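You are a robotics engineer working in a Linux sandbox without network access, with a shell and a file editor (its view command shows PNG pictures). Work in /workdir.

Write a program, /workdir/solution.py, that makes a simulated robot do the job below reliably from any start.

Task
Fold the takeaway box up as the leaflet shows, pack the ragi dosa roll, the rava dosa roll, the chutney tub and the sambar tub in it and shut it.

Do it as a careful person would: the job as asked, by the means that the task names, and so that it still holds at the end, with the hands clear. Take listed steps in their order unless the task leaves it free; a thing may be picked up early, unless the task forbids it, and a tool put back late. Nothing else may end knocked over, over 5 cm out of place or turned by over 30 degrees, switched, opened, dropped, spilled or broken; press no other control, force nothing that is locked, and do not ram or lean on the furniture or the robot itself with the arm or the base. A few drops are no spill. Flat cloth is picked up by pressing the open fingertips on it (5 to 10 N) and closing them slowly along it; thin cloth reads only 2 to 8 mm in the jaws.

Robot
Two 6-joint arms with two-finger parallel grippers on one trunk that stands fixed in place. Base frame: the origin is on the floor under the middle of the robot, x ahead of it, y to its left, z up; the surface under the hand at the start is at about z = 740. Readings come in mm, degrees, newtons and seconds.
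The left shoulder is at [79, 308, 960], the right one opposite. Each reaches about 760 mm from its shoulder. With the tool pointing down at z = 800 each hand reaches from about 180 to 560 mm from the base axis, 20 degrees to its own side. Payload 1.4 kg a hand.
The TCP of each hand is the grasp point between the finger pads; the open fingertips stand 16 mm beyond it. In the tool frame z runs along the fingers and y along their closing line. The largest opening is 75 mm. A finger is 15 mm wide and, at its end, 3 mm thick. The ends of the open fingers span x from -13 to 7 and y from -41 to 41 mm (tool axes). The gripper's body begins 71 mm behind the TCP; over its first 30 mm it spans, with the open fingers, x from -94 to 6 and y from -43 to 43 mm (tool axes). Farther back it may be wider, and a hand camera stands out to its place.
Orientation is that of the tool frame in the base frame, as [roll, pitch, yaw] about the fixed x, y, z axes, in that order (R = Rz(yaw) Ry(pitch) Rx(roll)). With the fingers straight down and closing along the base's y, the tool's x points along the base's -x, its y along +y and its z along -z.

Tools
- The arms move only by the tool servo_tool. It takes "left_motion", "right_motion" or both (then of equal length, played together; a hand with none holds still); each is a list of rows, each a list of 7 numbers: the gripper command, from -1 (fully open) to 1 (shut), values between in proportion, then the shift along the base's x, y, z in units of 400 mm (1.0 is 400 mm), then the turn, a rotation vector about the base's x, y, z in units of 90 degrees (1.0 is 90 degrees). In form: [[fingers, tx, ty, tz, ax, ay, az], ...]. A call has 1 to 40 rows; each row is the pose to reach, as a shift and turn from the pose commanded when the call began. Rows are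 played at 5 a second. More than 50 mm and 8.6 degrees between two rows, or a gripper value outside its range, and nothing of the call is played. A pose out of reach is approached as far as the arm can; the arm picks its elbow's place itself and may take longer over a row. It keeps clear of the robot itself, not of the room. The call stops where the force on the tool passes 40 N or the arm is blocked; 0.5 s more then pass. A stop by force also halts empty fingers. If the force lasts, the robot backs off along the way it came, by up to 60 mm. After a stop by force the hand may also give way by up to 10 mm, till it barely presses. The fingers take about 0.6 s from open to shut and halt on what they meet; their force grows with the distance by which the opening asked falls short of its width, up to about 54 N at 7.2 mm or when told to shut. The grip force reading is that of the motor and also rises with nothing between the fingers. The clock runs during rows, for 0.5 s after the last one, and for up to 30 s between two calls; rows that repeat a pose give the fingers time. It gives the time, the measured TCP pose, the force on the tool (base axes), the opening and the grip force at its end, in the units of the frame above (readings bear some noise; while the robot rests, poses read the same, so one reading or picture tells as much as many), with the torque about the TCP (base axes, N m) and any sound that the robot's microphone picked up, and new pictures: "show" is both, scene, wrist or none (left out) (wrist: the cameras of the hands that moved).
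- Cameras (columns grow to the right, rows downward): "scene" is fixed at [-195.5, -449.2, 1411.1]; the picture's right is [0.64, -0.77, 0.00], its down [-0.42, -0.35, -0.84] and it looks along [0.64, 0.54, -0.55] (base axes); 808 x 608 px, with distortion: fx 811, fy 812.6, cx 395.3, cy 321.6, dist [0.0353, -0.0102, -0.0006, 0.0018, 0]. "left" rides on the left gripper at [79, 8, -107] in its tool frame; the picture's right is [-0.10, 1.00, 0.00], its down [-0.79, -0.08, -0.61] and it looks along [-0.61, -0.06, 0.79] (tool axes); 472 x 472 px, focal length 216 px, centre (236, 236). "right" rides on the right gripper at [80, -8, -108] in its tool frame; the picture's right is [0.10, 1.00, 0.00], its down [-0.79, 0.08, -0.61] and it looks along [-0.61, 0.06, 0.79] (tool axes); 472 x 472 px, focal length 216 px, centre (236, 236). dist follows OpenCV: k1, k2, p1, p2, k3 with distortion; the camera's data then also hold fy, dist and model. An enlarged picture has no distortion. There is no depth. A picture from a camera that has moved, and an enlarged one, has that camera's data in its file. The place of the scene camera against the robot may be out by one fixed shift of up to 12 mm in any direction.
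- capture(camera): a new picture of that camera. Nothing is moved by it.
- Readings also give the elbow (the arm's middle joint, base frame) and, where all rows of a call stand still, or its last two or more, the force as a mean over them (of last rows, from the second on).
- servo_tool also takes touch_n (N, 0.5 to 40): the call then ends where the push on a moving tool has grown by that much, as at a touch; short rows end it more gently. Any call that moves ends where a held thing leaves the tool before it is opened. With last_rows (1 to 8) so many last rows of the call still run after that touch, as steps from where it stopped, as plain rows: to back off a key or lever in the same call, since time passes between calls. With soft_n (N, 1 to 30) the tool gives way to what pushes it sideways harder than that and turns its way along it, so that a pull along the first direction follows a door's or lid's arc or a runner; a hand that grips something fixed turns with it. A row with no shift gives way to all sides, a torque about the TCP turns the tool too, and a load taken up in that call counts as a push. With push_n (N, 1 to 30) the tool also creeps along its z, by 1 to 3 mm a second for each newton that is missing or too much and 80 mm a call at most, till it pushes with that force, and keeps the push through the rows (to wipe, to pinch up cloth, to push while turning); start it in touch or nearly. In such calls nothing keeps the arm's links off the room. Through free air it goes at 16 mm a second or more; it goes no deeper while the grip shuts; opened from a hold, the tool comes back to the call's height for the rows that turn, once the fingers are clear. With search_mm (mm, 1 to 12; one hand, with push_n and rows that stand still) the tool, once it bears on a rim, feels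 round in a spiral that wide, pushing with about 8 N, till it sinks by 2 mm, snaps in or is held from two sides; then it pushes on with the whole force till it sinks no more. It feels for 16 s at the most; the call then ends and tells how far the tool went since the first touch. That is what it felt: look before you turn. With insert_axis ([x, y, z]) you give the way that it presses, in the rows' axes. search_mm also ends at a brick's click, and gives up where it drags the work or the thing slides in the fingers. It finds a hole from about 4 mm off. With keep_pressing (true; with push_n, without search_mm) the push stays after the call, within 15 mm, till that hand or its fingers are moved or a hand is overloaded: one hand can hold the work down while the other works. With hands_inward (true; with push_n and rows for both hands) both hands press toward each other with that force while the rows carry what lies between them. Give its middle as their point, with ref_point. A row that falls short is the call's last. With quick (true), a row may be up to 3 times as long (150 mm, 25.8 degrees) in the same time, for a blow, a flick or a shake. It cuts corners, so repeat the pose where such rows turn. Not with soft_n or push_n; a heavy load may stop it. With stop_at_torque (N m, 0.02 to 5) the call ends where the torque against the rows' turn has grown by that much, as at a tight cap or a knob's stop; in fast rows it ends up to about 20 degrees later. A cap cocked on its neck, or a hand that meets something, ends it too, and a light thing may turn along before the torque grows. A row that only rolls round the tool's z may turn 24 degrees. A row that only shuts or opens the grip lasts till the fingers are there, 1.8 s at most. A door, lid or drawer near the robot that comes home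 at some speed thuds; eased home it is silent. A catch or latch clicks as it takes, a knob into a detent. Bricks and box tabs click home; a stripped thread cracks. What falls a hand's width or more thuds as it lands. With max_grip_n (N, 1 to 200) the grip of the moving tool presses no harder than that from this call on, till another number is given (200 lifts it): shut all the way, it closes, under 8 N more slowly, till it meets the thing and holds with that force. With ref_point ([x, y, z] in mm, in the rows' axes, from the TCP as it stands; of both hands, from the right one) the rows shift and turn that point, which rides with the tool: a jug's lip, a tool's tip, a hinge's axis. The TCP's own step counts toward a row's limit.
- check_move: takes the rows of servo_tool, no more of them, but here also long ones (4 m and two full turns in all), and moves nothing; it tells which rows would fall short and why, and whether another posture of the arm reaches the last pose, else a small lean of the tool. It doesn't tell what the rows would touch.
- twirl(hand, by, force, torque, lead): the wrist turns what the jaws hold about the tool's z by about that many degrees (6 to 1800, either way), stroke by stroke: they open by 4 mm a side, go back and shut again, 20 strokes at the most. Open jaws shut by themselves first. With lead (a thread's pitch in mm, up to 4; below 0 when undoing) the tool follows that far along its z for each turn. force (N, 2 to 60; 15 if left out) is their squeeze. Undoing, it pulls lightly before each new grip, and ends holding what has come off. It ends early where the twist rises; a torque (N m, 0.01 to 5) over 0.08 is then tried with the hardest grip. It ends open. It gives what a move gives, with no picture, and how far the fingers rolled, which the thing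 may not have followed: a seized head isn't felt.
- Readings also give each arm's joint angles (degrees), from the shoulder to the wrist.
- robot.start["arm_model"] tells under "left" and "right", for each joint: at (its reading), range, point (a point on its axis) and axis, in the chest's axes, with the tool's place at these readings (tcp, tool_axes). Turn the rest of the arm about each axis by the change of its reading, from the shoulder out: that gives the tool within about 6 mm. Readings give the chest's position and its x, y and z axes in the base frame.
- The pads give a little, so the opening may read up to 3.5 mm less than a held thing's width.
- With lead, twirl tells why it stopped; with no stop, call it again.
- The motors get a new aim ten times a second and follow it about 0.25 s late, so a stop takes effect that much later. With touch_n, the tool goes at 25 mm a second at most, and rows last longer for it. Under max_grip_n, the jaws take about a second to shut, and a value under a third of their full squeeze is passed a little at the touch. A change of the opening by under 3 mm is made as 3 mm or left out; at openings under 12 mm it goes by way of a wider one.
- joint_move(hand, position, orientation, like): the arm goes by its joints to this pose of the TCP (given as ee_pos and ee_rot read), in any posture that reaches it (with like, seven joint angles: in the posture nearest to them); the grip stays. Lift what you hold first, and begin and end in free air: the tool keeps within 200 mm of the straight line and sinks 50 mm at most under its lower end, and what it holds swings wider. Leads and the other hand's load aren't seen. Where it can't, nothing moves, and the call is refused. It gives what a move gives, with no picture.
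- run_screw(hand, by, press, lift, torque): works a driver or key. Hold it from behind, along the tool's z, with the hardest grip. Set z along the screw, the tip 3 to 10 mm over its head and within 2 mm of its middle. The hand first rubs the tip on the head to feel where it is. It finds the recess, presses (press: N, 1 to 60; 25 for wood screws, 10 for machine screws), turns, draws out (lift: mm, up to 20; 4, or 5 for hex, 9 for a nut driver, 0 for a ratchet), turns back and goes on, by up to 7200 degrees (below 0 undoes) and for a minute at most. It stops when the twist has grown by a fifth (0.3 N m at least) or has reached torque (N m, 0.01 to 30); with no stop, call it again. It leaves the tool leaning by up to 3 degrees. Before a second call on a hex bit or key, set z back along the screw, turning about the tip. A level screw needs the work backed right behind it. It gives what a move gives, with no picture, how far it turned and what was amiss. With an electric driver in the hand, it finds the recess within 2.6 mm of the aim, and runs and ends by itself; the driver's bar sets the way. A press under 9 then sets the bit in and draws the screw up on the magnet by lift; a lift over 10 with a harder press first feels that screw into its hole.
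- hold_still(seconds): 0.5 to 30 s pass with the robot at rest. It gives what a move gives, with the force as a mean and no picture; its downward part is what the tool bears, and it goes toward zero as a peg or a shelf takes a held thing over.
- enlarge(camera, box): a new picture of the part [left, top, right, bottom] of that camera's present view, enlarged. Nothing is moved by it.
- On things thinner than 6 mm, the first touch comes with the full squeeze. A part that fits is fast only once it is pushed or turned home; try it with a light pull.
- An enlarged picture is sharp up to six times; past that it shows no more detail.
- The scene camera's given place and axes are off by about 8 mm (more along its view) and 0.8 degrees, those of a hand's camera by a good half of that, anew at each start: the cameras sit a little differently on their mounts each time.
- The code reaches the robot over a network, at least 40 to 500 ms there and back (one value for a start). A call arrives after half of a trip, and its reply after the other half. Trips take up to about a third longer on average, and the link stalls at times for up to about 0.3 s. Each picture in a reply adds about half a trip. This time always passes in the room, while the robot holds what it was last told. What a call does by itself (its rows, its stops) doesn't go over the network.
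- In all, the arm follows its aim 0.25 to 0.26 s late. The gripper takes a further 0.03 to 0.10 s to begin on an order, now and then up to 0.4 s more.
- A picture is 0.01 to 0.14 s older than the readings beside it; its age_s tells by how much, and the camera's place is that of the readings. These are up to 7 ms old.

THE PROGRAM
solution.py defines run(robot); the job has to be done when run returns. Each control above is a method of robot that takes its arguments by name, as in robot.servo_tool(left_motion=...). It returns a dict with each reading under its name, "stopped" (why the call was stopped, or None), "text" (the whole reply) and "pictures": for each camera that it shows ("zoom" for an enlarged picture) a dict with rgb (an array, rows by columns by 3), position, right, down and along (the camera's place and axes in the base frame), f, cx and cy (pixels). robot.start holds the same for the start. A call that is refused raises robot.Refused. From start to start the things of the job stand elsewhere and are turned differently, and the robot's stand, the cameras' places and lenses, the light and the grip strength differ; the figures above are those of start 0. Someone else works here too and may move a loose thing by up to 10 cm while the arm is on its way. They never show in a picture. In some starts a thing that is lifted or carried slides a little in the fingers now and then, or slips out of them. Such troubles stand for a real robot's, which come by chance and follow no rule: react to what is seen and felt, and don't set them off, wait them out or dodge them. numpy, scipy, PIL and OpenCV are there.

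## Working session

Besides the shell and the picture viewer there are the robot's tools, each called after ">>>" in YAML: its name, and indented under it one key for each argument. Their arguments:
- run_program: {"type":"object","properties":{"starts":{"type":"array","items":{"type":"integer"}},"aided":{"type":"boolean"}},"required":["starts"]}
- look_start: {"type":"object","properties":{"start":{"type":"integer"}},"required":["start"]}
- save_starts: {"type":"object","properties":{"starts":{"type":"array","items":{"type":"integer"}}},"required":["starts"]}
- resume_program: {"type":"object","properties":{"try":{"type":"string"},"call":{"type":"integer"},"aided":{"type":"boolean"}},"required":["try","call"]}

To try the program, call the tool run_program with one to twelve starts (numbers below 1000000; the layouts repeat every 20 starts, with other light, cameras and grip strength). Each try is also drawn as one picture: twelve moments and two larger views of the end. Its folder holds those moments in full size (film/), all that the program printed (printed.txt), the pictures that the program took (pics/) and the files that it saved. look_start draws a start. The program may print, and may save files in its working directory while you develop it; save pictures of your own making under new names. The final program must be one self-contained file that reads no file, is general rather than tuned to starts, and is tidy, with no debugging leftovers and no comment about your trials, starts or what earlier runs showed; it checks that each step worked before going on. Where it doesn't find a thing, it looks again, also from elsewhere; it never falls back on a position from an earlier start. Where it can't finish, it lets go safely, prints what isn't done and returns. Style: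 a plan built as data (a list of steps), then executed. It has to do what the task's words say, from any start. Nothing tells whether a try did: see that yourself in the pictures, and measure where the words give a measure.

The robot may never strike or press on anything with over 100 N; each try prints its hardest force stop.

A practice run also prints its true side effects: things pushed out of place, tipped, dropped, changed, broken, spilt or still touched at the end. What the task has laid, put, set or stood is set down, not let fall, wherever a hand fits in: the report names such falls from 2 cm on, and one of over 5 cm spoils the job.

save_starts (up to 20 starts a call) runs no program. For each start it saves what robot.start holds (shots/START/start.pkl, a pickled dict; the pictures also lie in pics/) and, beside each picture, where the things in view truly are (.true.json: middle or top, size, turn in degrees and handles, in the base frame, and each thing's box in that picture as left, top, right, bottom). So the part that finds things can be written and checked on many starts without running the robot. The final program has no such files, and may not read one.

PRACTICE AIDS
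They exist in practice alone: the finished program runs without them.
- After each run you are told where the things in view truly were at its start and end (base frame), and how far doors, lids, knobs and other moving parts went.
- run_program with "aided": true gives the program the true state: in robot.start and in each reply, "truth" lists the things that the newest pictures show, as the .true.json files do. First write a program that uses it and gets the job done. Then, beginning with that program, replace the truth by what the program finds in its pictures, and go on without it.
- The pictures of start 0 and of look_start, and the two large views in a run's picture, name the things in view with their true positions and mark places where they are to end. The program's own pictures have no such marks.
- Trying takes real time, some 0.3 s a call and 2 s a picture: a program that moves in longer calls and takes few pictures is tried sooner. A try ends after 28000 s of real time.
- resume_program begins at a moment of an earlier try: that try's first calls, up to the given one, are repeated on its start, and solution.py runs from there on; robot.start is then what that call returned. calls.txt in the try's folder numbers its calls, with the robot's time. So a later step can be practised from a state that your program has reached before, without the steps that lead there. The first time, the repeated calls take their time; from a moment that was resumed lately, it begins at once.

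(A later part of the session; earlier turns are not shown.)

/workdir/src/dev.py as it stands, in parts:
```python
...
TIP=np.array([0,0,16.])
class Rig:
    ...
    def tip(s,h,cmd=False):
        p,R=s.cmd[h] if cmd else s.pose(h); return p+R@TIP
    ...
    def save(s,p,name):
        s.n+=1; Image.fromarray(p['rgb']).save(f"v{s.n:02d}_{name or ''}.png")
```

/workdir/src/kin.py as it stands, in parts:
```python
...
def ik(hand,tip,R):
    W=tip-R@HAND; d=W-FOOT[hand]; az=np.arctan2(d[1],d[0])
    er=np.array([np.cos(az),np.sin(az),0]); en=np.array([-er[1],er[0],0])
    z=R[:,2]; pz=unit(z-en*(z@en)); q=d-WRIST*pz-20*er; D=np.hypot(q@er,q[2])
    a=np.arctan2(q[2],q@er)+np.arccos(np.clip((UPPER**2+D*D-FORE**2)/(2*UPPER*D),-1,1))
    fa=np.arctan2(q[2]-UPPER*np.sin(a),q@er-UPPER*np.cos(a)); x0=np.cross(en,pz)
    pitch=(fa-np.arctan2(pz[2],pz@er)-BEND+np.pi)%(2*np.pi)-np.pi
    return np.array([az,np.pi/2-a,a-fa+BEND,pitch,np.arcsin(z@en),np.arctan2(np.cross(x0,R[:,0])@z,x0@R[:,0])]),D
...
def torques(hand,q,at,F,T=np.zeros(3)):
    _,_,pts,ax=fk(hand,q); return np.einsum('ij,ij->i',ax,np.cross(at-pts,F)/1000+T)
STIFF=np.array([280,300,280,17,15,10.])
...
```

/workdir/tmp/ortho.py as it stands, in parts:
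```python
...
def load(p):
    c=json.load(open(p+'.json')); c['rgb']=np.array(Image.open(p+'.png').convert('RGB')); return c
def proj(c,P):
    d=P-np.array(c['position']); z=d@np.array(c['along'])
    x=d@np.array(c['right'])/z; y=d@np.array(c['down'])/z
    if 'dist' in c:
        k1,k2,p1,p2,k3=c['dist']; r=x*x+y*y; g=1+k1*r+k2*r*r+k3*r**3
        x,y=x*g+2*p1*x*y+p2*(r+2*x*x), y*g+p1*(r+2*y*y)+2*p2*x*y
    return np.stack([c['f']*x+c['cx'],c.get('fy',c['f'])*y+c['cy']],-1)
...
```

```bash
cd /workdir && cat ops.py exp.py; cat tmp/m.py
```

```text
class Hold:
    def __init__(s,g,h,p,R,dn=19): s.g,s.h,s.p,s.R,s.dn=g,h,p,R,dn
    def down(s):
        g=s.g; g.go('',quiet=True,**{s.h:joints(g,s.h,s.p+UP*70,s.R,1)})
        g.go('',step=15,quiet=True,**{s.h:[(s.p+UP*6,)]}); g.go('',step=5,quiet=True,hold=1,**{s.h:[pressing(s.h,s.p,s.R,-8*UP)]})
        g.go('',step=8,quiet=True,**{s.h:[s.way(np.zeros(3))]})
    def way(s,F): return pressing(s.h,s.g.tip(s.h),s.R,-s.dn*UP-.6*np.array([F[0],F[1],0]))
    def off(s):
        g=s.g; g.go('',step=10,quiet=True,**{s.h:[(g.tip(s.h),s.R),(g.tip(s.h)+UP*15,)]})
def side(g,s,wh,v=-20,ln=8,Fn=13,M=.45):
    hh=other(wh); o,B=g.box(); U,V=B[:,0],B[:,1]; W=lambda u,v,z:o+B@np.array([u,v,z],float)
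    name=('right' if s>0 else 'left')+' side'
    H,N=W(91.6*s,v,0),-s*U
    C=lambda r,a,z=0:H-N*r*cs(a)[0]+UP*(r*cs(a)[1]+z)
    T=lambda a:N*cs(a)[1]+UP*cs(a)[0]
    best=(-1e9,)
    for c in (1,-1):
        R=aim(lean(N,ln),c*V); Y=R[:,1]*np.sign(R[:,1]@N)
        work=[balls(wh,*pressing(wh,C(r,a)+Y*w/2,R,F),w) for r,a,w,F in ((62,0,75,0*N),(45,0,75,N*Fn),(45,45,75,N*Fn),(38,90,30,N*8),(42,135,30,T(135)*8),(42,175,30,-UP*8))]; m=min(b[2] for b in work)
        if m>best[0]: best=(m,R,Y,work)
    m,R,Y,work=best; print('work margin',round(m))
    vs=np.sign((FOOT[hh]-o)@V)
    ho=Hold(g,hh,*pickhold(hh,[W(a*s,v+b*vs,2) for a,b in ((-10,20),(-25,20),(-10,45),(-25,45),(-40,20),(-40,45))],work,-20*UP-N*9)); ho.down()
    g.go('',quiet=True,**{wh:joints(g,wh,C(62,0,80)+Y*37.5,R,-1)})
    g.go('',step=15,quiet=True,**{wh:[(C(62,0,20)+Y*37.5,)]})
    g.go('',step=8,quiet=True,**{wh:[(C(62,0,-4)+Y*37.5,)]},hold=1)
    now=lambda:g.tip(wh)-g.pose(wh)[1][:,1]*np.sign(R[:,1]@N)*g.r[wh+'_width']/2
    z0=now()[2]-740; out=f'z0={z0:.1f}'
    def st(c,F,w=75):
        nonlocal out
        g.go('',step=8,quiet=True,**{wh:[(*pressing(wh,c+Y*w/2,R,F,c),grip(w))],hh:[ho.way(F)]}); t=now()-H; f=np.array(g.r[wh+'_wrist_force'])
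        out+=f" |{-t@N:.0f},{t[2]-z0:.0f} F{-f@N:.0f},{f[2]:.0f} h{g.r[hh+'_wrist_force'][2]:.0f}:{g.T[name]['now']:.0f}"
        return now()
    flat=lambda p,z:np.array([p[0],p[1],740+z0+z])
    p=st(C(53,0,z0),N*3-UP*1.5)
    p=st(flat(p,0),N*Fn*.55-UP*3)
    p=st(flat(p,0),N*Fn-UP*4)
    a0=0
    for a in (6,14,23,33):
        p=st(flat(p,53*cs(a)[1])+N*53*(cs(a0)[0]-cs(a)[0]),N*Fn*(1+a/150)); a0=a
    g.go('',step=12,quiet=True,**{wh:[(p+Y*37.5,R),(C(68,12,z0)+Y*37.5,R),(C(66,0,z0+2)+Y*37.5,R)],hh:[ho.way(0*N)]})
    print(out,(g.box()[0]-o)[:2],g.angles()); out=''
    p=st(C(52,0,z0+2),N*5); p=st(flat(p,2),N*Fn); a0=10
    for a in (25,40):
        p=st(flat(p,53*cs(a)[1]-10)+N*53*(cs(a0)[0]-cs(a)[0]),N*Fn); a0=a
    for x,z,F in ((22,26,N*11),(5,28,N*10),(-12,28,N*9-UP*3)): st(H-N*x+UP*(z+z0),F,50)
    print(out,(g.box()[0]-o)[:2]); out=''
    for a in (130,148): st(C(36,a,z0)+N*4*cs(a)[1],T(a)*9,30)
    print(out,(g.box()[0]-o)[:2])
    g.go('',step=12,quiet=True,**{wh:[(C(44,a,z0+3)+Y*15,R) for a in range(130,60,-20)]+[(C(60,80,10)+Y*15,)]})
    ho.off(); home(g,wh,hh); print('rest',g.angles(),(g.box()[0]-o)[:2])

def drag(g,goal,yaw,vs=(-30,220),f=8):
    o,B=g.box(); y0=g.T['takeaway box']['yaw']; dy=(yaw-y0+180)%360-180; goal=np.array([*goal,740.])
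    P=[o+B@[0,v,3] for v in vs]; hs=('left','right') if P[0][1]>P[1][1] else ('right','left')
    at=lambda k,v:o+(goal-o)*k+rot(UP,y0+dy*k)@[0,v,3]
    Rs={h:max((aim(lean(p-FOOT[h],ln),[*cs(ca),0]) for ca in range(0,360,30) for ln in (0,15)),key=lambda R:min(balls(h,at(k,v)+UP*z,R,0)[2] for k in (0,1) for z in (0,40))) for h,v,p in zip(hs,vs,P)}
    g.go('',quiet=True,**{h:joints(g,h,p+UP*80,Rs[h],1) for h,p in zip(hs,P)})
    g.go('',quiet=True,step=10,hold=1,**{h:[(p+UP*3,),pressing(h,p,Rs[h],-f*UP)] for h,p in zip(hs,P)})
    z={h:UP*(g.tip(h)[2]-743) for h in hs}; n=max(2,int(max(np.linalg.norm(at(1,v)-at(0,v)) for v in vs)/12))
    g.go('',quiet=True,step=12,hold=2,**{h:[pressing(h,at(k/n,v)+z[h],Rs[h],-f*UP+.7*f*unit(at(k/n,v)-at(k/n-.01,v))) for k in range(1,n+1)] for h,v in zip(hs,vs)})
    g.go('',quiet=True,step=10,**{h:[(g.tip(h),Rs[h]),(g.tip(h)+UP*20,)] for h in hs})
    home(g,*hs); print('dragged',g.box()[0][:2],g.T['takeaway box']['yaw'])
def wallballs(g):
    o,B=g.box(); return np.array([o+B@[s*96,v,45] for s in (1,-1) for v in range(-90,91,15)]),np.full(26,10.)
def ear(g,s,t,e0=0,z=27,r=40,goal=160,a=70):
    o,B=g.box(); U,V=B[:,0],B[:,1]; W=lambda u,v,z:o+B@np.array([u,v,z],float)
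    sd='right' if s>0 else 'left'; name=sd+(' back' if t>0 else ' front')+' ear'
    H=W(s*92.6,t*93.2,z); N=-s*U; E=t*V; out=-N*38/np.tan(np.radians(a))
    D=lambda e:E*cs(e)[0]+N*cs(e)[1]
    opts=[]
    for wh in ('left','right'):
      for c in (1,-1):
        Re=lambda e:aim(-UP,c*D(e)); rr=r+4*c
        m=min(balls(wh,H+out+D(e0)*rr+UP*h,Re(e0),40)[2] for h in (0,40)); ways=[]
        for e in range(e0,goal+1,10):
            b=balls(wh,H+D(e)*rr,Re(e),3)
            if b[2]<4: break
            ways.append((H+D(e)*rr,Re(e),1)); m=min(m,b[2]+10)
        if len(ways)>8: opts.append((min(m,20)+len(ways)*3+5*(np.sign((FOOT[wh]-o)@V)==t),m,wh,c,ways))
    _,m,wh,c,ways=max(opts,key=lambda x:x[0]); hh=other(wh); print(name,wh,c,'margin',round(m),'to',e0+10*len(ways)-10)
    p0,R0,_=ways[0]; work=[balls(wh,p,R,3) for p,R,_ in ways[::2]]+[balls(wh,p0+out,R0,40)]
    ho=Hold(g,hh,*pickhold(hh,[W(a*s,b*t,2) for a,b in ((0,-20),(-25,-20),(0,-50),(-30,-50),(-45,-60),(-40,30),(-40,70))],work,-15*UP,wallballs(g)),15); ho.down()
    g.go('',quiet=True,**{wh:joints(g,wh,p0+out+UP*45,R0,grip(40))+[(p0+out,R0)]})
    g.go('',quiet=True,hold=3,**{wh:[(p0+out*.5,R0,1)]}); out=f"w{g.r[wh+'_width']:.0f}"
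    for i in range(0,len(ways),4):
        g.go('',quiet=True,step=12,**{wh:ways[i:i+4]}); out+=f" {g.T[name]['now']:.0f}/{g.T.get(sd+' side',{}).get('now',0):.0f}"
    print(out,'w',g.r[wh+'_width']); g.zoom(H,110)
    g.go('',quiet=True,**{wh:ways[:8:-1]}); p,R,_=ways[9] if len(ways)>9 else ways[-1]
    g.go('',quiet=True,step=12,hold=2,**{wh:[(p,R,grip(35)),(p+UP*5,),(p+UP*50,)]})
    ho.off(); home(g,wh,hh); print('rest',g.angles(),(g.box()[0]-o)[:2])
def front(g,wh,ln=8,Fn=10):
    hh=other(wh); o,B=g.box(); U,V=B[:,0],B[:,1]; W=lambda u,v,z:o+B@np.array([u,v,z],float)
    H,N=W(0,-96.5,0),V
    C=lambda r,a,z=0:H-N*r*cs(a)[0]+UP*(r*cs(a)[1]+z)
    P=lambda x,z:H+N*x+UP*z
    c=max((1,-1),key=lambda c:balls(wh,C(80,0),aim(lean(N,8),c*U),75)[2]); Rl=lambda l:aim(lean(N,l),c*U); Yl=lambda l:N*cs(l)[0]+UP*cs(l)[1]
    R,Y=Rl(ln),Yl(ln)
    work=[balls(wh,P(x,z),Rl(l),w) for x,z,l,w in ((-60,5,8,75),(0,90,20,50),(35,55,20,50),(20,20,5,40))]
    ho=Hold(g,hh,*pickhold(hh,[W(a,b,2) for a,b in ((0,20),(0,35),(0,50))],work,-18*UP-N*7,wallballs(g)),18); ho.down()
    g.go('',quiet=True,**{wh:joints(g,wh,C(121,0,80)+Y*37.5,R,-1)})
    g.go('',step=15,quiet=True,**{wh:[(C(121,0,20)+Y*37.5,)]})
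    g.go('',step=8,quiet=True,**{wh:[(C(121,0,-4)+Y*37.5,)]},hold=1)
    fing=lambda k:g.tip(wh)+k*g.pose(wh)[1][:,1]*np.sign(R[:,1]@N)*g.r[wh+'_width']/2
    z0=fing(-1)[2]-740; out=f'z0={z0:.1f}'
    def st(c,F,w=75,l=ln,k=-1,hold=0,nl=False):
        nonlocal out
        g.go('',step=8,quiet=True,hold=hold,**{wh:[(*pressing(wh,c-k*Yl(l)*w/2,Rl(l),F,c),grip(w))],hh:[ho.way(F)]}); t=fing(k)-H; f=np.array(g.r[wh+'_wrist_force']); T=g.T
        out+=f" |{t@N:.0f},{t[2]-z0:.0f} F{-f@N:.0f},{f[2]:.0f}:{T['front wall']['now']:.0f}/{T['wall top']['now']:.0f}/{T['inner wall']['now']:.0f}"+(f" w{g.r[wh+'_width']:.0f} e{T['right front ear']['now']:.0f}" if nl else '')
        return fing(k)
    flat=lambda p,z:np.array([p[0],p[1],740+z0+z])
    p=st(C(111,0,z0),N*3-UP*1.5); p=st(flat(p,0),N*Fn*.6-UP*3); p=st(flat(p,0),N*Fn-UP*3); a0=0
    for a in (4,12,22,32,42):
        p=st(flat(p,111*cs(a)[1])+N*111*(cs(a0)[0]-cs(a)[0]),N*Fn*.9-UP*a/20); a0=a
    g.go('',step=12,quiet=True,**{wh:[(p+Y*37.5,R),(C(125,22,z0)+Y*37.5,R),(C(135,5,z0)+Y*37.5,R),(C(135,5,z0),Rl(35),1)],hh:[ho.way(0*N)]})
    print(out,(g.box()[0]-o)[:2],g.angles()); out=''
    for x,z,f in ((-104,5,3),(-96,16,7),(-80,14,7),(-60,7,8),(-52,10,11),(-47,22,11),(-36,34,11),(-20,42,10),(0,44,10)): st(P(x,z+z0),N*f,0,35,1)
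    print(out); out=''; g.zoom(P(0,50),130)
    for x,z,w,f,d in ((2,62,0,8,-2),(14,82,0,8,0),(30,78,42,8,3),(37,67,48,7,5),(40,56,50,6,6)): st(P(x,z+z0),N*f-UP*d,w,35,1,nl=True)
    print(out); out=''; g.zoom(P(0,50),130)
    for x,z,w,l,f in ((38,41,43,25,6),(29,27,30,12,5),(18,19,19,0,3),(10,16,10,0,0),(5,16,0,0,0)): st(P(x,z+z0),N*5-UP*f,w,l,1,1,True)
    print(out); out=''; g.zoom(P(0,50),130)
    g.go('',quiet=True,step=12,hold=2,**{wh:[(P(3,14),None,grip(40)),(P(3,20),),(P(3,90),)]})
    ho.off(); home(g,wh,hh); print('rest',g.angles(),(g.box()[0]-o)[:2])
def run(robot):
    g=Rig(robot); home(g,'left','right')
    front(g,'left')
    g.zoom(g.box()[0],200); g.shot('left')
import sys,glob
from PIL import Image,ImageDraw
# usage: m.py cols width files...
cols=int(sys.argv[1]);w=int(sys.argv[2]);fs=sys.argv[3:]
ims=[Image.open(f).convert('RGB') for f in fs]
ims=[i.resize((w,int(w*i.size[1]/i.size[0])),Image.LANCZOS) for i in ims]
h=max(i.size[1] for i in ims)
W=Image.new('RGB',(cols*w,h*((len(ims)+cols-1)//cols)))
for k,i in enumerate(ims):
    ImageDraw.Draw(i).text((3,3),fs[k].split('/')[-1],fill=(0,255,255)); W.paste(i,(k%cols*w,k//cols*h))
W.save('/workdir/tmp/m.png')
```

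View /workdir/start0/pics/000_scene.png

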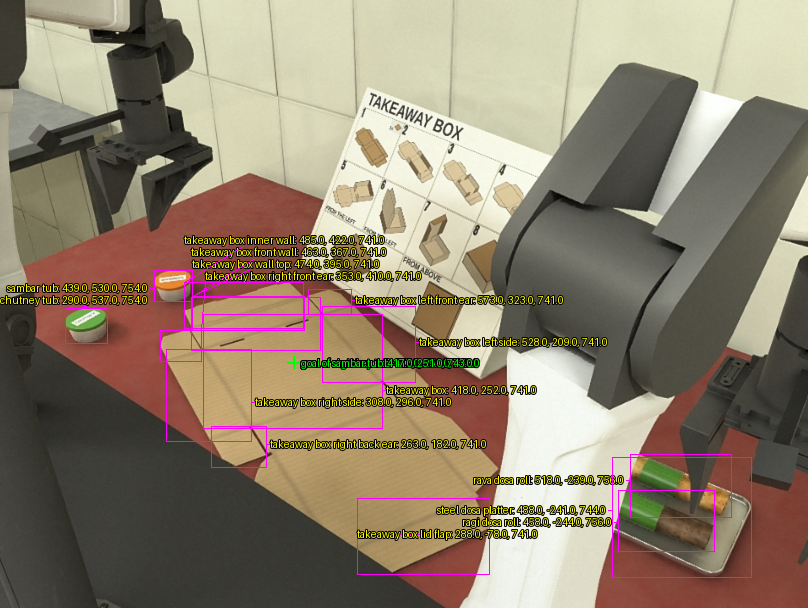

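```bash
cd /workdir && ls tmp runs pics | head -120; python3 -c "
import json
d=json.load(open('shots/5/pics/000_scene.true.json'))
for t in (d if isinstance(d,list) else d.get('things',d)): print(t)
" 2>&1 | cut -c1-420 | head -30; ls shots/5 shots/5/pics
```

```text
pics:

runs:
002_start17
003_start4
004_start4
005_start4
006_start13
007_start13
008_start13
009_start13
010_start13
011_start13
012_start17
013_start13
014_start13
015_start13
016_start13
017_start4
018_start3
019_start3
020_start3
021_start5
022_start5
023_start5
024_start5
025_start5
026_start5

tmp:
AB.pkl
all0.png
all1.png
feas.py
fit.py
fitcol.py
fitcol2.py
fitcol3.py
lay.py
leaf.png
m.png
m.py
ortho.png
ortho.py
{'name': 'takeaway box', 'centre': [407.0, 28.0, 741.0], 'size': [183.0, 193.0, 3.0], 'yaw': 161.0, 'tilt': 0, 'foot_top_z': [740.0, 743.0], 'box': [324, 307, 482, 399]}
{'name': 'ragi dosa roll', 'centre': [550.0, -489.0, 756.0], 'size': [32.0, 140.0, 25.0], 'yaw': -71.0, 'tilt': 0, 'foot_top_z': [744.0, 769.0], 'box': [456, 151, 525, 172]}
{'name': 'takeaway box inside', 'top': [406.0, 26.0, 743.0], 'size': [156.0, 156.0], 'yaw': 161.0}
{'name': 'rava dosa roll', 'centre': [568.0, -547.0, 756.0], 'size': [32.0, 140.0, 25.0], 'yaw': -74.0, 'tilt': 0, 'foot_top_z': [744.0, 769.0], 'box': [464, 133, 529, 160]}
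{'name': 'chutney tub', 'centre': [325.0, 354.0, 754.0], 'size': [56.0, 56.0, 28.0], 'yaw': 168.0, 'tilt': 0, 'foot_top_z': [740.0, 768.0], 'box': [290, 534, 333, 578]}
{'name': 'sambar tub', 'centre': [636.0, 238.0, 754.0], 'size': [56.0, 56.0, 28.0], 'yaw': 30.0, 'tilt': 0, 'foot_top_z': [740.0, 768.0], 'box': [193, 364, 228, 380]}
{'name': 'takeaway box lid', 'centre': [328.0, -200.0, 741.0], 'moves': 'turns', 'axis': [-0.94, 0.33, 0.0], 'pivot': [358.0, -114.0, 741.0], 'now': 0.0, 'shut_open': [90.0, 0.0], 'box': [443, 253, 585, 361]}
{'name': 'takeaway box lid flap', 'centre': [290.0, -308.0, 741.0], 'handles': [[286.0, -322.0, 741.0]], 'moves': 'turns', 'axis': [-0.94, 0.33, 0.0], 'pivot': [298.0, -287.0, 741.0], 'now': 0.0, 'shut_open': [90.0, 0.0], 'box': [521, 249, 596, 311]}
{'name': 'takeaway box left lid wing', 'centre': [428.0, -239.0, 741.0], 'handles': [[440.0, -256.0, 741.0]], 'moves': 'turns', 'axis': [-0.33, -0.94, 0.0], 'pivot': [410.0, -229.0, 741.0], 'now': 0.0, 'shut_open': [90.0, 0.0], 'box': [443, 244, 516, 294]}
{'name': 'takeaway box right lid wing', 'centre': [224.0, -168.0, 741.0], 'handles': [[205.0, -175.0, 741.0]], 'moves': 'turns', 'axis': [0.33, 0.94, 0.0], 'pivot': [245.0, -172.0, 741.0], 'now': 0.0, 'shut_open': [90.0, 0.0], 'box': [509, 314, 594, 367]}
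{'name': 'takeaway box back wall', 'centre': [366.0, -89.0, 741.0], 'moves': 'turns', 'axis': [-0.94, 0.33, 0.0], 'pivot': [375.0, -64.0, 742.0], 'now': -0.0, 'shut_open': [90.0, 0.0], 'box': [418, 294, 508, 377]}
{'name': 'takeaway box left back ear', 'centre': [478.0, -127.0, 742.0], 'handles': [[461.0, -145.0, 742.0]], 'moves': 'turns', 'axis': [-0.94, 0.33, 0.0], 'pivot': [488.0, -99.0, 741.0], 'now': 0.0, 'shut_open': [90.0, 0.0], 'box': [400, 278, 442, 307]}
{'name': 'takeaway box right back ear', 'centre': [255.0, -50.0, 742.0], 'handles': [[252.0, -72.0, 742.0]], 'moves': 'turns', 'axis': [-0.94, 0.33, 0.0], 'pivot': [264.0, -22.0, 742.0], 'now': 0.0, 'shut_open': [90.0, 0.0], 'box': [503, 364, 520, 373]}
{'name': 'takeaway box right front ear', 'centre': [335.0, 182.0, 741.0], 'handles': [[347.0, 202.0, 741.0]], 'moves': 'turns', 'axis': [0.94, -0.33, 0.0], 'pivot': [325.0, 154.0, 741.0], 'now': 0.0, 'shut_open': [90.0, 0.0]}
{'name': 'takeaway box left side', 'centre': [518.0, -11.0, 741.0], 'moves': 'turns', 'axis': [-0.33, -0.94, 0.0], 'pivot': [493.0, -2.0, 741.0], 'now': -0.0, 'shut_open': [90.0, 0.0], 'box': [310, 289, 416, 357]}
{'name': 'takeaway box right side', 'centre': [295.0, 66.0, 741.0], 'moves': 'turns', 'axis': [0.33, 0.94, 0.0], 'pivot': [320.0, 57.0, 741.0], 'now': -0.0, 'shut_open': [90.0, 0.0], 'box': [465, 380, 482, 392]}
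shots/5:
pics
start.pkl

shots/5/pics:
000_left.json
000_left.png
000_left.true.json
000_right.json
000_right.png
000_right.true.json
000_scene.json
000_scene.png
000_scene.true.json
```

View /workdir/tmp/leaf.png

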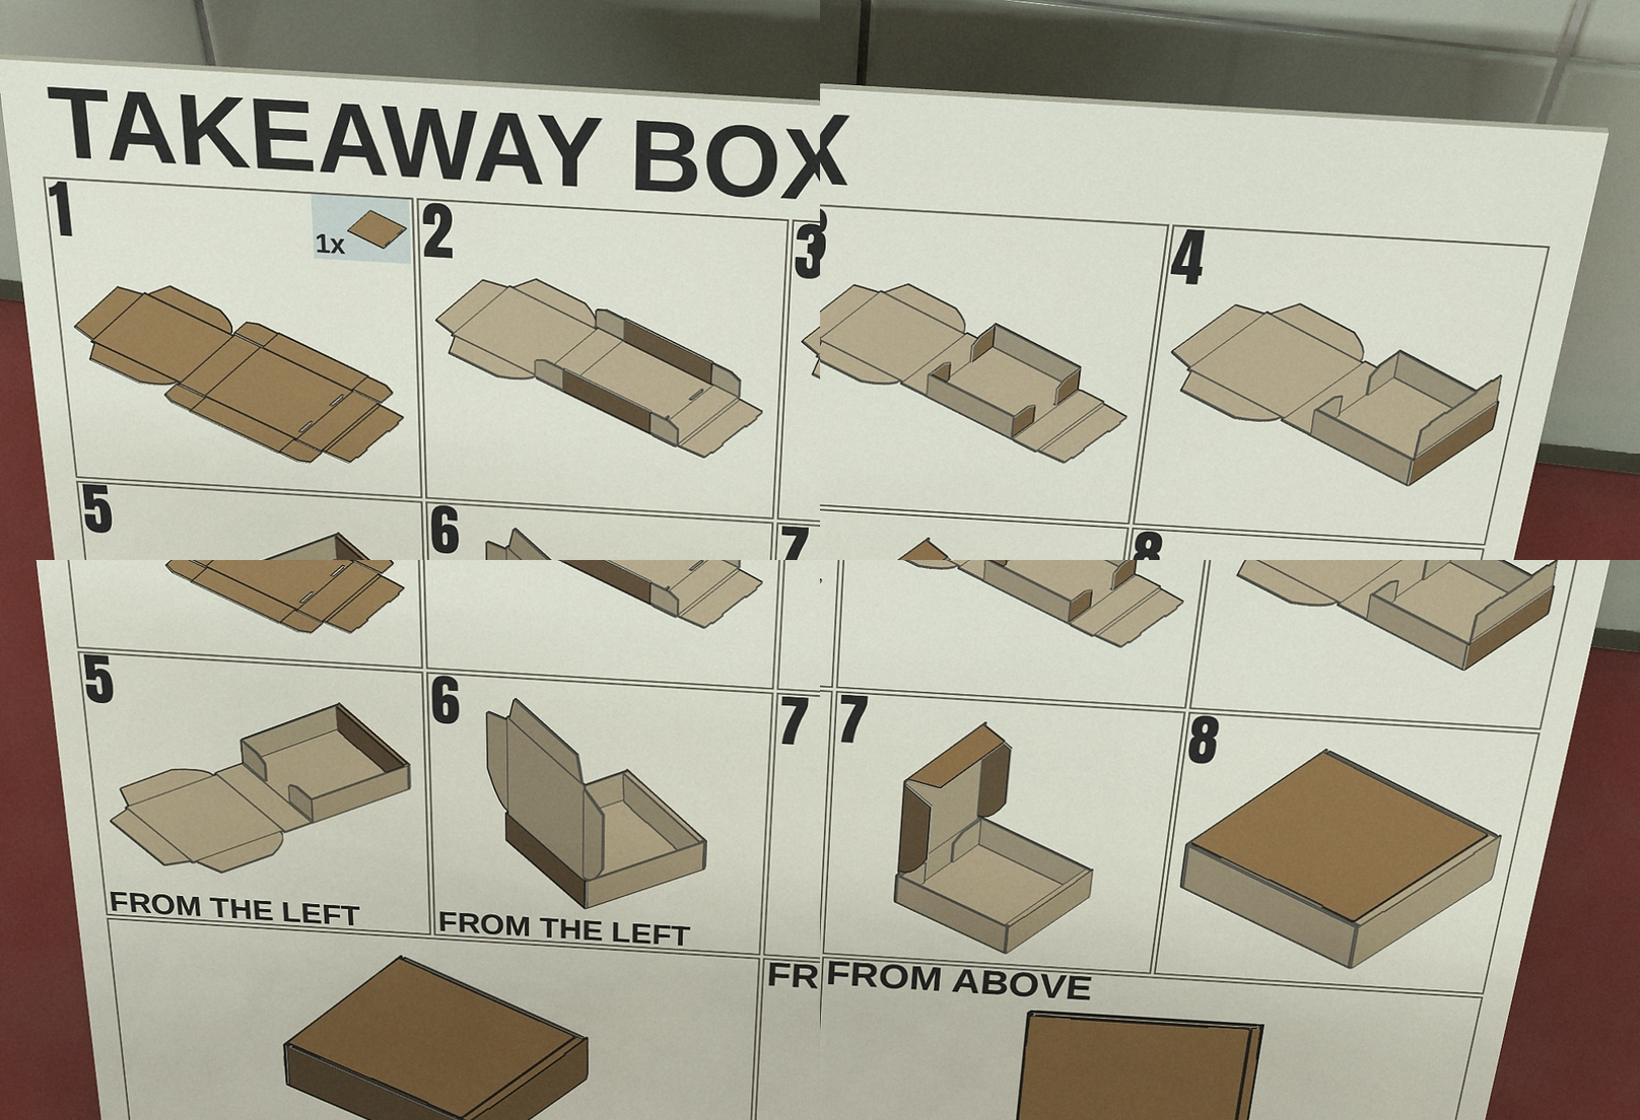

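```bash
cd /workdir && cat runs/026_start5/printed.txt | cut -c1-900 | tail -30; cat runs/022_start5/printed.txt | cut -c1-700 | tail -40; ls runs/026_start5 runs/026_start5/film
```

```text
hold right (0, 30, 60, 180, 35)
z0=-0.7 |-112,0 F1,2:0/-0/-0 |-107,1 F4,4:0/-0/-0 |-105,1 F10,3:0/-0/-0 |-105,6 F10,-2:2/0/-0 |-103,22 F9,-2:6/5/5 |-97,41 F7,-0:11/11/10 |-86,58 F8,1:17/17/14 |-62,71 F4,-1:17/46/14 [0. 1.] fw=3 iw=-2 lbe=79 lfe=82 ls=74 rbe=49 rfe=86 rs=73 wt=15
 |-104,6 F4,1:0/16/-1 |-89,19 F5,-0:4/30/4 |-70,20 F5,-1:12/37/7 |-52,13 F8,-2:13/48/9 |-48,14 F12,2:16/48/7 |-45,25 F12,2:28/38/6 |-22,41 F5,-1:61/23/1 |-7,47 F4,-4:80/23/1 |9,49 F9,-3:99/22/1
 |13,68 F3,-1:96/24/1 w0 e108 |27,88 F2,-1:94/29/3 w0 e103 |45,89 F-1,6:93/41/6 w42 e106 |53,86 F4,15:102/39/2 w47 e141 |59,85 F4,25:107/44/2 w49 e154
 |65,71 F3,26:116/46/2 w42 e158 |63,54 F-1,28:123/50/2 w28 e162 |55,41 F-3,30:128/52/2 w18 e156 |48,38 F-5,29:131/53/2 w9 e150 |41,37 F-3,28:133/56/0 w0 e148
rest fw=78 iw=2 lbe=79 rfe=94 wt=30 [0. 3.]
dragged [387.  10.] 155.0
work margin 30
hold right (2, 30, 120, 180, 35)
z0=-0.0 |54,1 F5,6 h22:0 |48,1 F3,-1 h22:0 |46,1 F13,2 h22:0 |45,7 F13,-2 h22:6 |44,14 F13,-4 h25:13 |41,23 F13,-5 h25:23 |36,32 F6,1 h25:35 [0. 0.] rs=13
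 |47,4 F8,3 h23:13 |43,5 F15,1 h23:14 |41,14 F12,-1 h23:24 |33,26 F12,1 h25:40 |29,28 F9,6 h24:48 |-0,33 F10,5 h23:85 |-19,29 F13,2 h24:122 [0. 0.]
 |-28,28 F5,4 h23:135 |-30,23 F7,20 h23:143 |-31,16 F4,30 h24:151 |-32,10 F5,29 h22:161 |-30,9 F2,29 h22:161 |-28,7 F0,32 h23:162 [0. 0.]
rest rfe=-43 [-1.  0.]
work margin 14
hold left (4, 30, 330, 90, 35)
z0=-0.4 |55,1 F8,3 h24:0 |47,-0 F5,6 h24:0 |42,-1 F9,7 h23:0 |42,2 F15,-2 h23:1 |41,9 F10,-2 h25:9 |39,16 F15,-4 h24:16 |34,28 F17,-0 h22:31 [1. 0.] ls=11 rbe=-43 rfe=-43 rs=84
 |44,1 F7,-0 h25:11 |41,1 F15,1 h24:12 |37,11 F15,0 h23:23 |30,23 F14,3 h24:38 |21,28 F8,3 h25:55 |-4,27 F12,1 h24:83 |-16,26 F9,2 h24:107 [1. 0.]
 |-27,23 F7,1 h25:133 |-29,19 F4,12 h26:137 |-29,16 F4,20 h26:142 |-28,12 F1,24 h24:145 |-21,10 F-1,20 h23:145 |-21,8 F-2,28 h24:145 [1. 0.]
rest lbe=-10 rfe=-43 [1. 1.]
runs/026_start5:
calls.txt
film
film.png
log.pkl
pics
printed.txt
solution.py
v01_.png
v02_.png
v03_.png
v04_.png
v05_.png

runs/026_start5/film:
00_322s.png
01_322s.png
02_340s.png
03_340s.png
04_362s.png
05_362s.png
06_376s.png
07_376s.png
08_397s.png
09_397s.png
10_407s.png
11_407s.png
```

```bash
cd /workdir && cat tmp/lay.py | head -60; cat tmp/feas.py | head -40; cat tmp/ortho.py
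```

```text
import sys; sys.path.insert(0,'tmp')
from ortho import *
import pickle
ims=[]
s=.28
for i in range(20):
    c=pickle.load(open(f'shots/{i}/start.pkl','rb'))['pictures']['scene']
    Y,X=np.meshgrid(np.arange(750,-750,-1/s),np.arange(950,50,-1/s))
    m=proj(c,np.stack([X,Y,X*0+740],-1)).astype(np.float32)
    im=cv2.remap(c['rgb'],m[...,0],m[...,1],cv2.INTER_LINEAR)
    for x in (200,400,600,800): cv2.line(im,(0,int((950-x)*s)),(999,int((950-x)*s)),(0,255,255))
    for y in (-400,0,400): cv2.line(im,(int((750-y)*s),0),(int((750-y)*s),999),(0,255,255))
    cv2.putText(im,str(i),(3,20),0,.7,(255,255,0),2); ims.append(im)
Image.fromarray(np.vstack([np.hstack(ims[r*4:r*4+4]) for r in range(5)])).save('tmp/m.png')
exec(open('src/kin.py').read()); exec(open('src/dev.py').read()); exec(open('src/geo.py').read())
for d in range(200,560,40):
    print(d,[int(np.degrees(ik('right',np.array([60+d-44,-300,z]),aim(-UP,[-1,0,0]))[0][3])) for z in (742,790,840,900)],end=' ')
print()
def sidem(o,yaw,s,wh):
    B=rot(UP,yaw); U,V=B[:,0],B[:,1]; N=-s*U; best=(-99,)
    for v in (-60,0,60):
      H=o+B@[91.6*s,v,0]; C=lambda r,a:H-N*r*cs(a)[0]+UP*r*cs(a)[1]
      for c in (1,-1):
        for tl in (0,):
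          R=rot(N,tl)@aim(lean(N,8),c*V); Y=R[:,1]*np.sign(R[:,1]@N)
          m=min(balls(wh,*pressing(wh,C(r,a)+Y*w/2,R,F),w)[2] for r,a,w,F in ((64,0,75,0*N),(45,0,75,N*13),(45,40,75,N*15),(38,90,30,N*8),(42,175,30,-UP*8)))
          m=min(m,balls(wh,C(64,0)+Y*37+UP*25,R,75)[2])
          best=max(best,(m,v))
    return best[0]
for yaw in (135,150,165,180):
  for y in (-80,0,80,160,240):
    print(yaw,y,' | '.join(f"{x}: "+' '.join(f"{sidem(np.array([x,y,740.]),yaw,s,h):3.0f}" for s in (1,-1) for h in ('left','right')) for x in (300,340,380,420)))
import json,numpy as np,cv2
from PIL import Image
def load(p):
    c=json.load(open(p+'.json')); c['rgb']=np.array(Image.open(p+'.png').convert('RGB')); return c
def proj(c,P):
    d=P-np.array(c['position']); z=d@np.array(c['along'])
    x=d@np.array(c['right'])/z; y=d@np.array(c['down'])/z
    if 'dist' in c:
        k1,k2,p1,p2,k3=c['dist']; r=x*x+y*y; g=1+k1*r+k2*r*r+k3*r**3
        x,y=x*g+2*p1*x*y+p2*(r+2*x*x), y*g+p1*(r+2*y*y)+2*p2*x*y
    return np.stack([c['f']*x+c['cx'],c.get('fy',c['f'])*y+c['cy']],-1)
if __name__=='__main__':
    c=load('runs/002_start17/pics/006_zoom')
    a=np.radians(19.6); ex=np.array([np.cos(a),np.sin(a),0]); ey=np.array([-np.sin(a),np.cos(a),0]); o=np.array([337,-126,743.])
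    s=2.6
    V,U=np.meshgrid(np.arange(-240,420,1/s),np.arange(180,-180,-1/s))
    P=o+U[...,None]*ex-0*ey+V[...,None]*ey
    m=proj(c,P).astype(np.float32)
    im=cv2.remap(c['rgb'],m[...,0],m[...,1],cv2.INTER_CUBIC)
    for v in range(-200,420,50): cv2.putText(im,str(v),(int((v+240)*s),15),0,.5,(255,255,255)); cv2.line(im,(int((v+240)*s),0),(int((v+240)*s),30),(255,255,255))
    for u in range(-150,180,50): cv2.putText(im,str(u),(0,int((180-u)*s)),0,.5,(255,255,255)); cv2.line(im,(0,int((180-u)*s)),(30,int((180-u)*s)),(255,255,255))
    Image.fromarray(im).save('tmp/ortho.png')
```

```bash
cd /workdir && cat > tmp/lay2.py <<'E'
import sys,json,glob; sys.path.insert(0,'tmp')
from ortho import *
import pickle
def truth(i):
    T={}
    for f in glob.glob(f'shots/{i}/pics/*.true.json'):
        d=json.load(open(f))
        for t in (d if isinstance(d,list) else d.get('things',d)): T[t['name']]=t
    return T
OUT=np.array([(-89,-210),(89,-210),(93,-153),(143,-153),(145,153),(92,153),(133,204),(133,307),(82,333),(70,377),(-70,377),(-82,333),(-133,307),(-133,204),(-92,153),(-145,153),(-143,-153),(-93,-153)],float)
if __name__=='__main__':
  ims=[]; s=.29; names=set()
  for i in range(20):
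    c=pickle.load(open(f'shots/{i}/start.pkl','rb'))['pictures']['scene']; T=truth(i); names|=set(T)
    Y,X=np.meshgrid(np.arange(700,-700,-1/s),np.arange(900,50,-1/s))
    m=proj(c,np.stack([X,Y,X*0+740],-1)).astype(np.float32)
    im=(cv2.remap(c['rgb'],m[...,0],m[...,1],cv2.INTER_LINEAR)*.8).astype(np.uint8)
    px=lambda P:np.stack([(700-P[...,1])*s,(900-P[...,0])*s],-1).astype(np.int32)
    def poly(t,P,col):
        a=np.radians(t['yaw']); R=np.array([[np.cos(a),-np.sin(a)],[np.sin(a),np.cos(a)]]); cv2.polylines(im,[px(P@R.T+t['centre'][:2])],True,col,1)
    poly(T['takeaway box'],OUT,(255,255,0))
    for n,t in T.items():
        if 'takeaway' in n or 'centre' not in t or 'size' not in t: continue
        poly(t,np.array([[1,1],[1,-1],[-1,-1],[-1,1]])*np.array(t['size'][:2])/2,(0,255,255))
    for y in (300,-300): cv2.circle(im,tuple(map(int,px(np.array([60,y])))),int(535*s),(90,90,255))
    cv2.line(im,(0,int(650*s)),(999,int(650*s)),(90,90,255))
    cv2.putText(im,str(i),(3,20),0,.7,(255,255,255),2); ims.append(im)
  Image.fromarray(np.vstack([np.hstack(ims[r*4:r*4+4]) for r in range(5)])).save('tmp/m.png'); print([n for n in names if 'takeaway' not in n])
E
python3 tmp/lay2.py
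```

```text
['sambar tub', 'ragi dosa roll', 'steel dosa platter', 'chutney tub', 'rava dosa roll']
```

View /workdir/tmp/m.png

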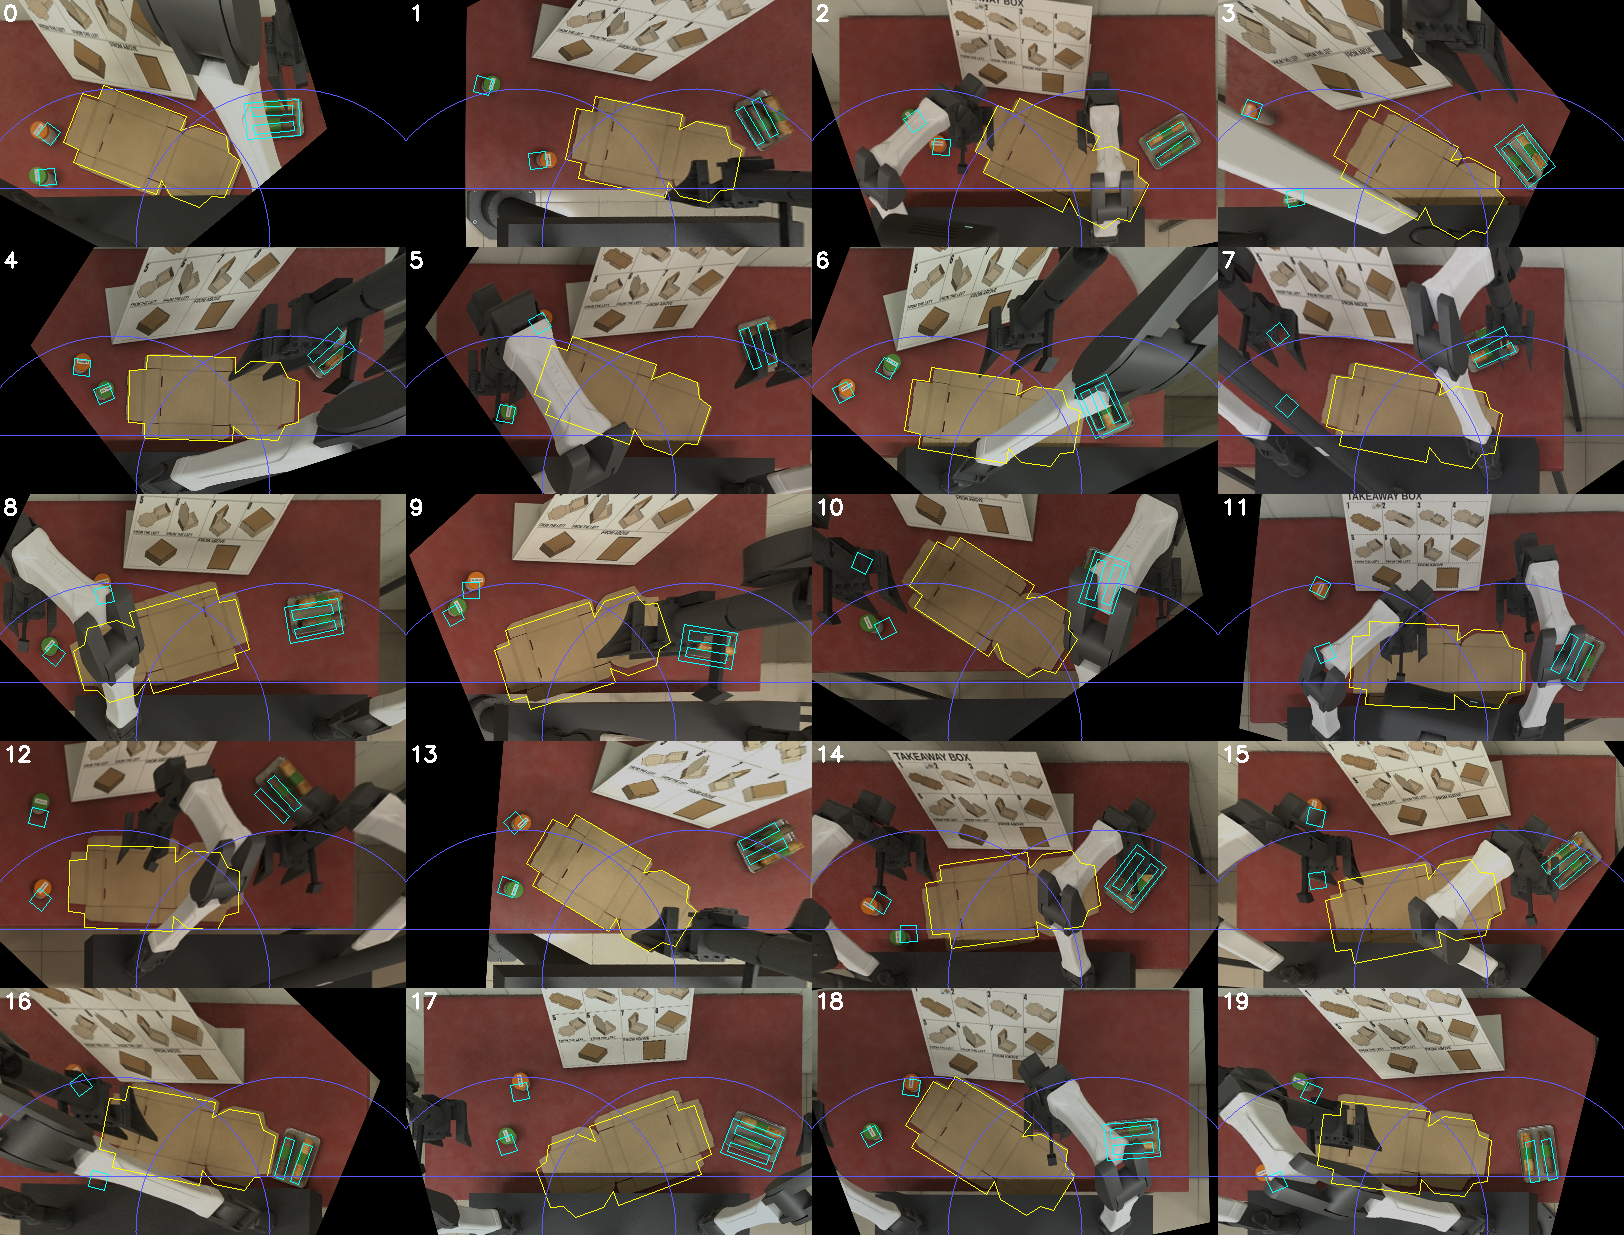

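```bash
cd /workdir && cat > tmp/lagf.py <<'E'
import pickle,sys
exec(open('src/kin.py').read()); exec(open('src/dev.py').read())
L=pickle.load(open(sys.argv[1]+'/log.pkl','rb'))
rows=[]
for tag,cmd,r in L:
  for h in ('left','right'):
    p,R=cmd[h]; pm=np.array(r[h+'_ee_pos']); Rm=Rot.from_euler('xyz',r[h+'_ee_rot'],degrees=True).as_matrix()
    qc=ik(h,p+R@TIP,R)[0]; tip=pm+Rm@TIP; q=ik(h,tip,Rm)[0]; tau=(qc-q)*STIFF
    J=np.array([torques(h,q,tip,e) for e in np.eye(3)]).T; w=1/np.array([1,1,1,.15,.15,.15])
    F=np.linalg.lstsq(J*w[:,None],tau*w,rcond=None)[0]
    rows.append([tip[2],*F,*(-np.array(r[h+'_wrist_force'])),*tau])
A=np.array(rows); free=A[A[:,0]>820]
np.set_printoptions(precision=2)
print(len(free),'free rms',np.sqrt((free[:,1:]**2).mean(0)))
print('free max',np.abs(free[:,1:]).max(0))
c=A[A[:,0]<800]; np.set_printoptions(precision=1); print(c[::9,:7])
E
python3 tmp/lagf.py runs/022_start5; tail -5 runs/026_start5/calls.txt | cut -c1-300
```

```text
26 free rms [1.07 0.64 1.37 2.98 1.76 1.5  0.48 1.88 2.91 0.36 0.03 0.03]
free max [ 5.34  2.89  4.25  6.9   5.1   2.9   1.1   7.7  12.7   1.79  0.07  0.05]
[[784.2   0.5  -0.2  -1.9   3.5  -3.2  -0.1]
 [745.5  -0.9   1.8 -11.5  -4.8   0.4 -14.8]
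 [747.2   6.5  -4.6  -7.3   2.3  -1.    1.1]
 [742.3  -8.4   3.2 -18.6 -10.7   5.6 -25.2]
 [758.7  12.8  -7.8  -5.5  11.1  -4.3   0.6]
 [742.3  -4.9   2.2 -19.   -5.2   4.3 -23.5]
 [751.2   2.5  -4.2 -23.7  -1.5  -7.  -29.2]
 [744.2  -0.1  -0.1 -18.5   3.5   0.2 -25.1]
 [746.4   6.5  -3.2 -18.8  10.7  -3.2 -23.4]
 [772.2 -14.9   6.7   1.7 -16.4   5.4   0.4]
 [746.4   6.8  -3.4 -19.   10.8  -2.6 -24. ]
 [764.9  -6.    3.7  -0.1  -8.   -0.2  -1.3]
 [743.4  -1.    0.5 -18.    3.8   0.8 -24.2]]
179 399.4 s servo_tool
180 401.1 s servo_tool
181 405.3 s servo_tool
182 405.7 s enlarge
183 406.6 s capture
```

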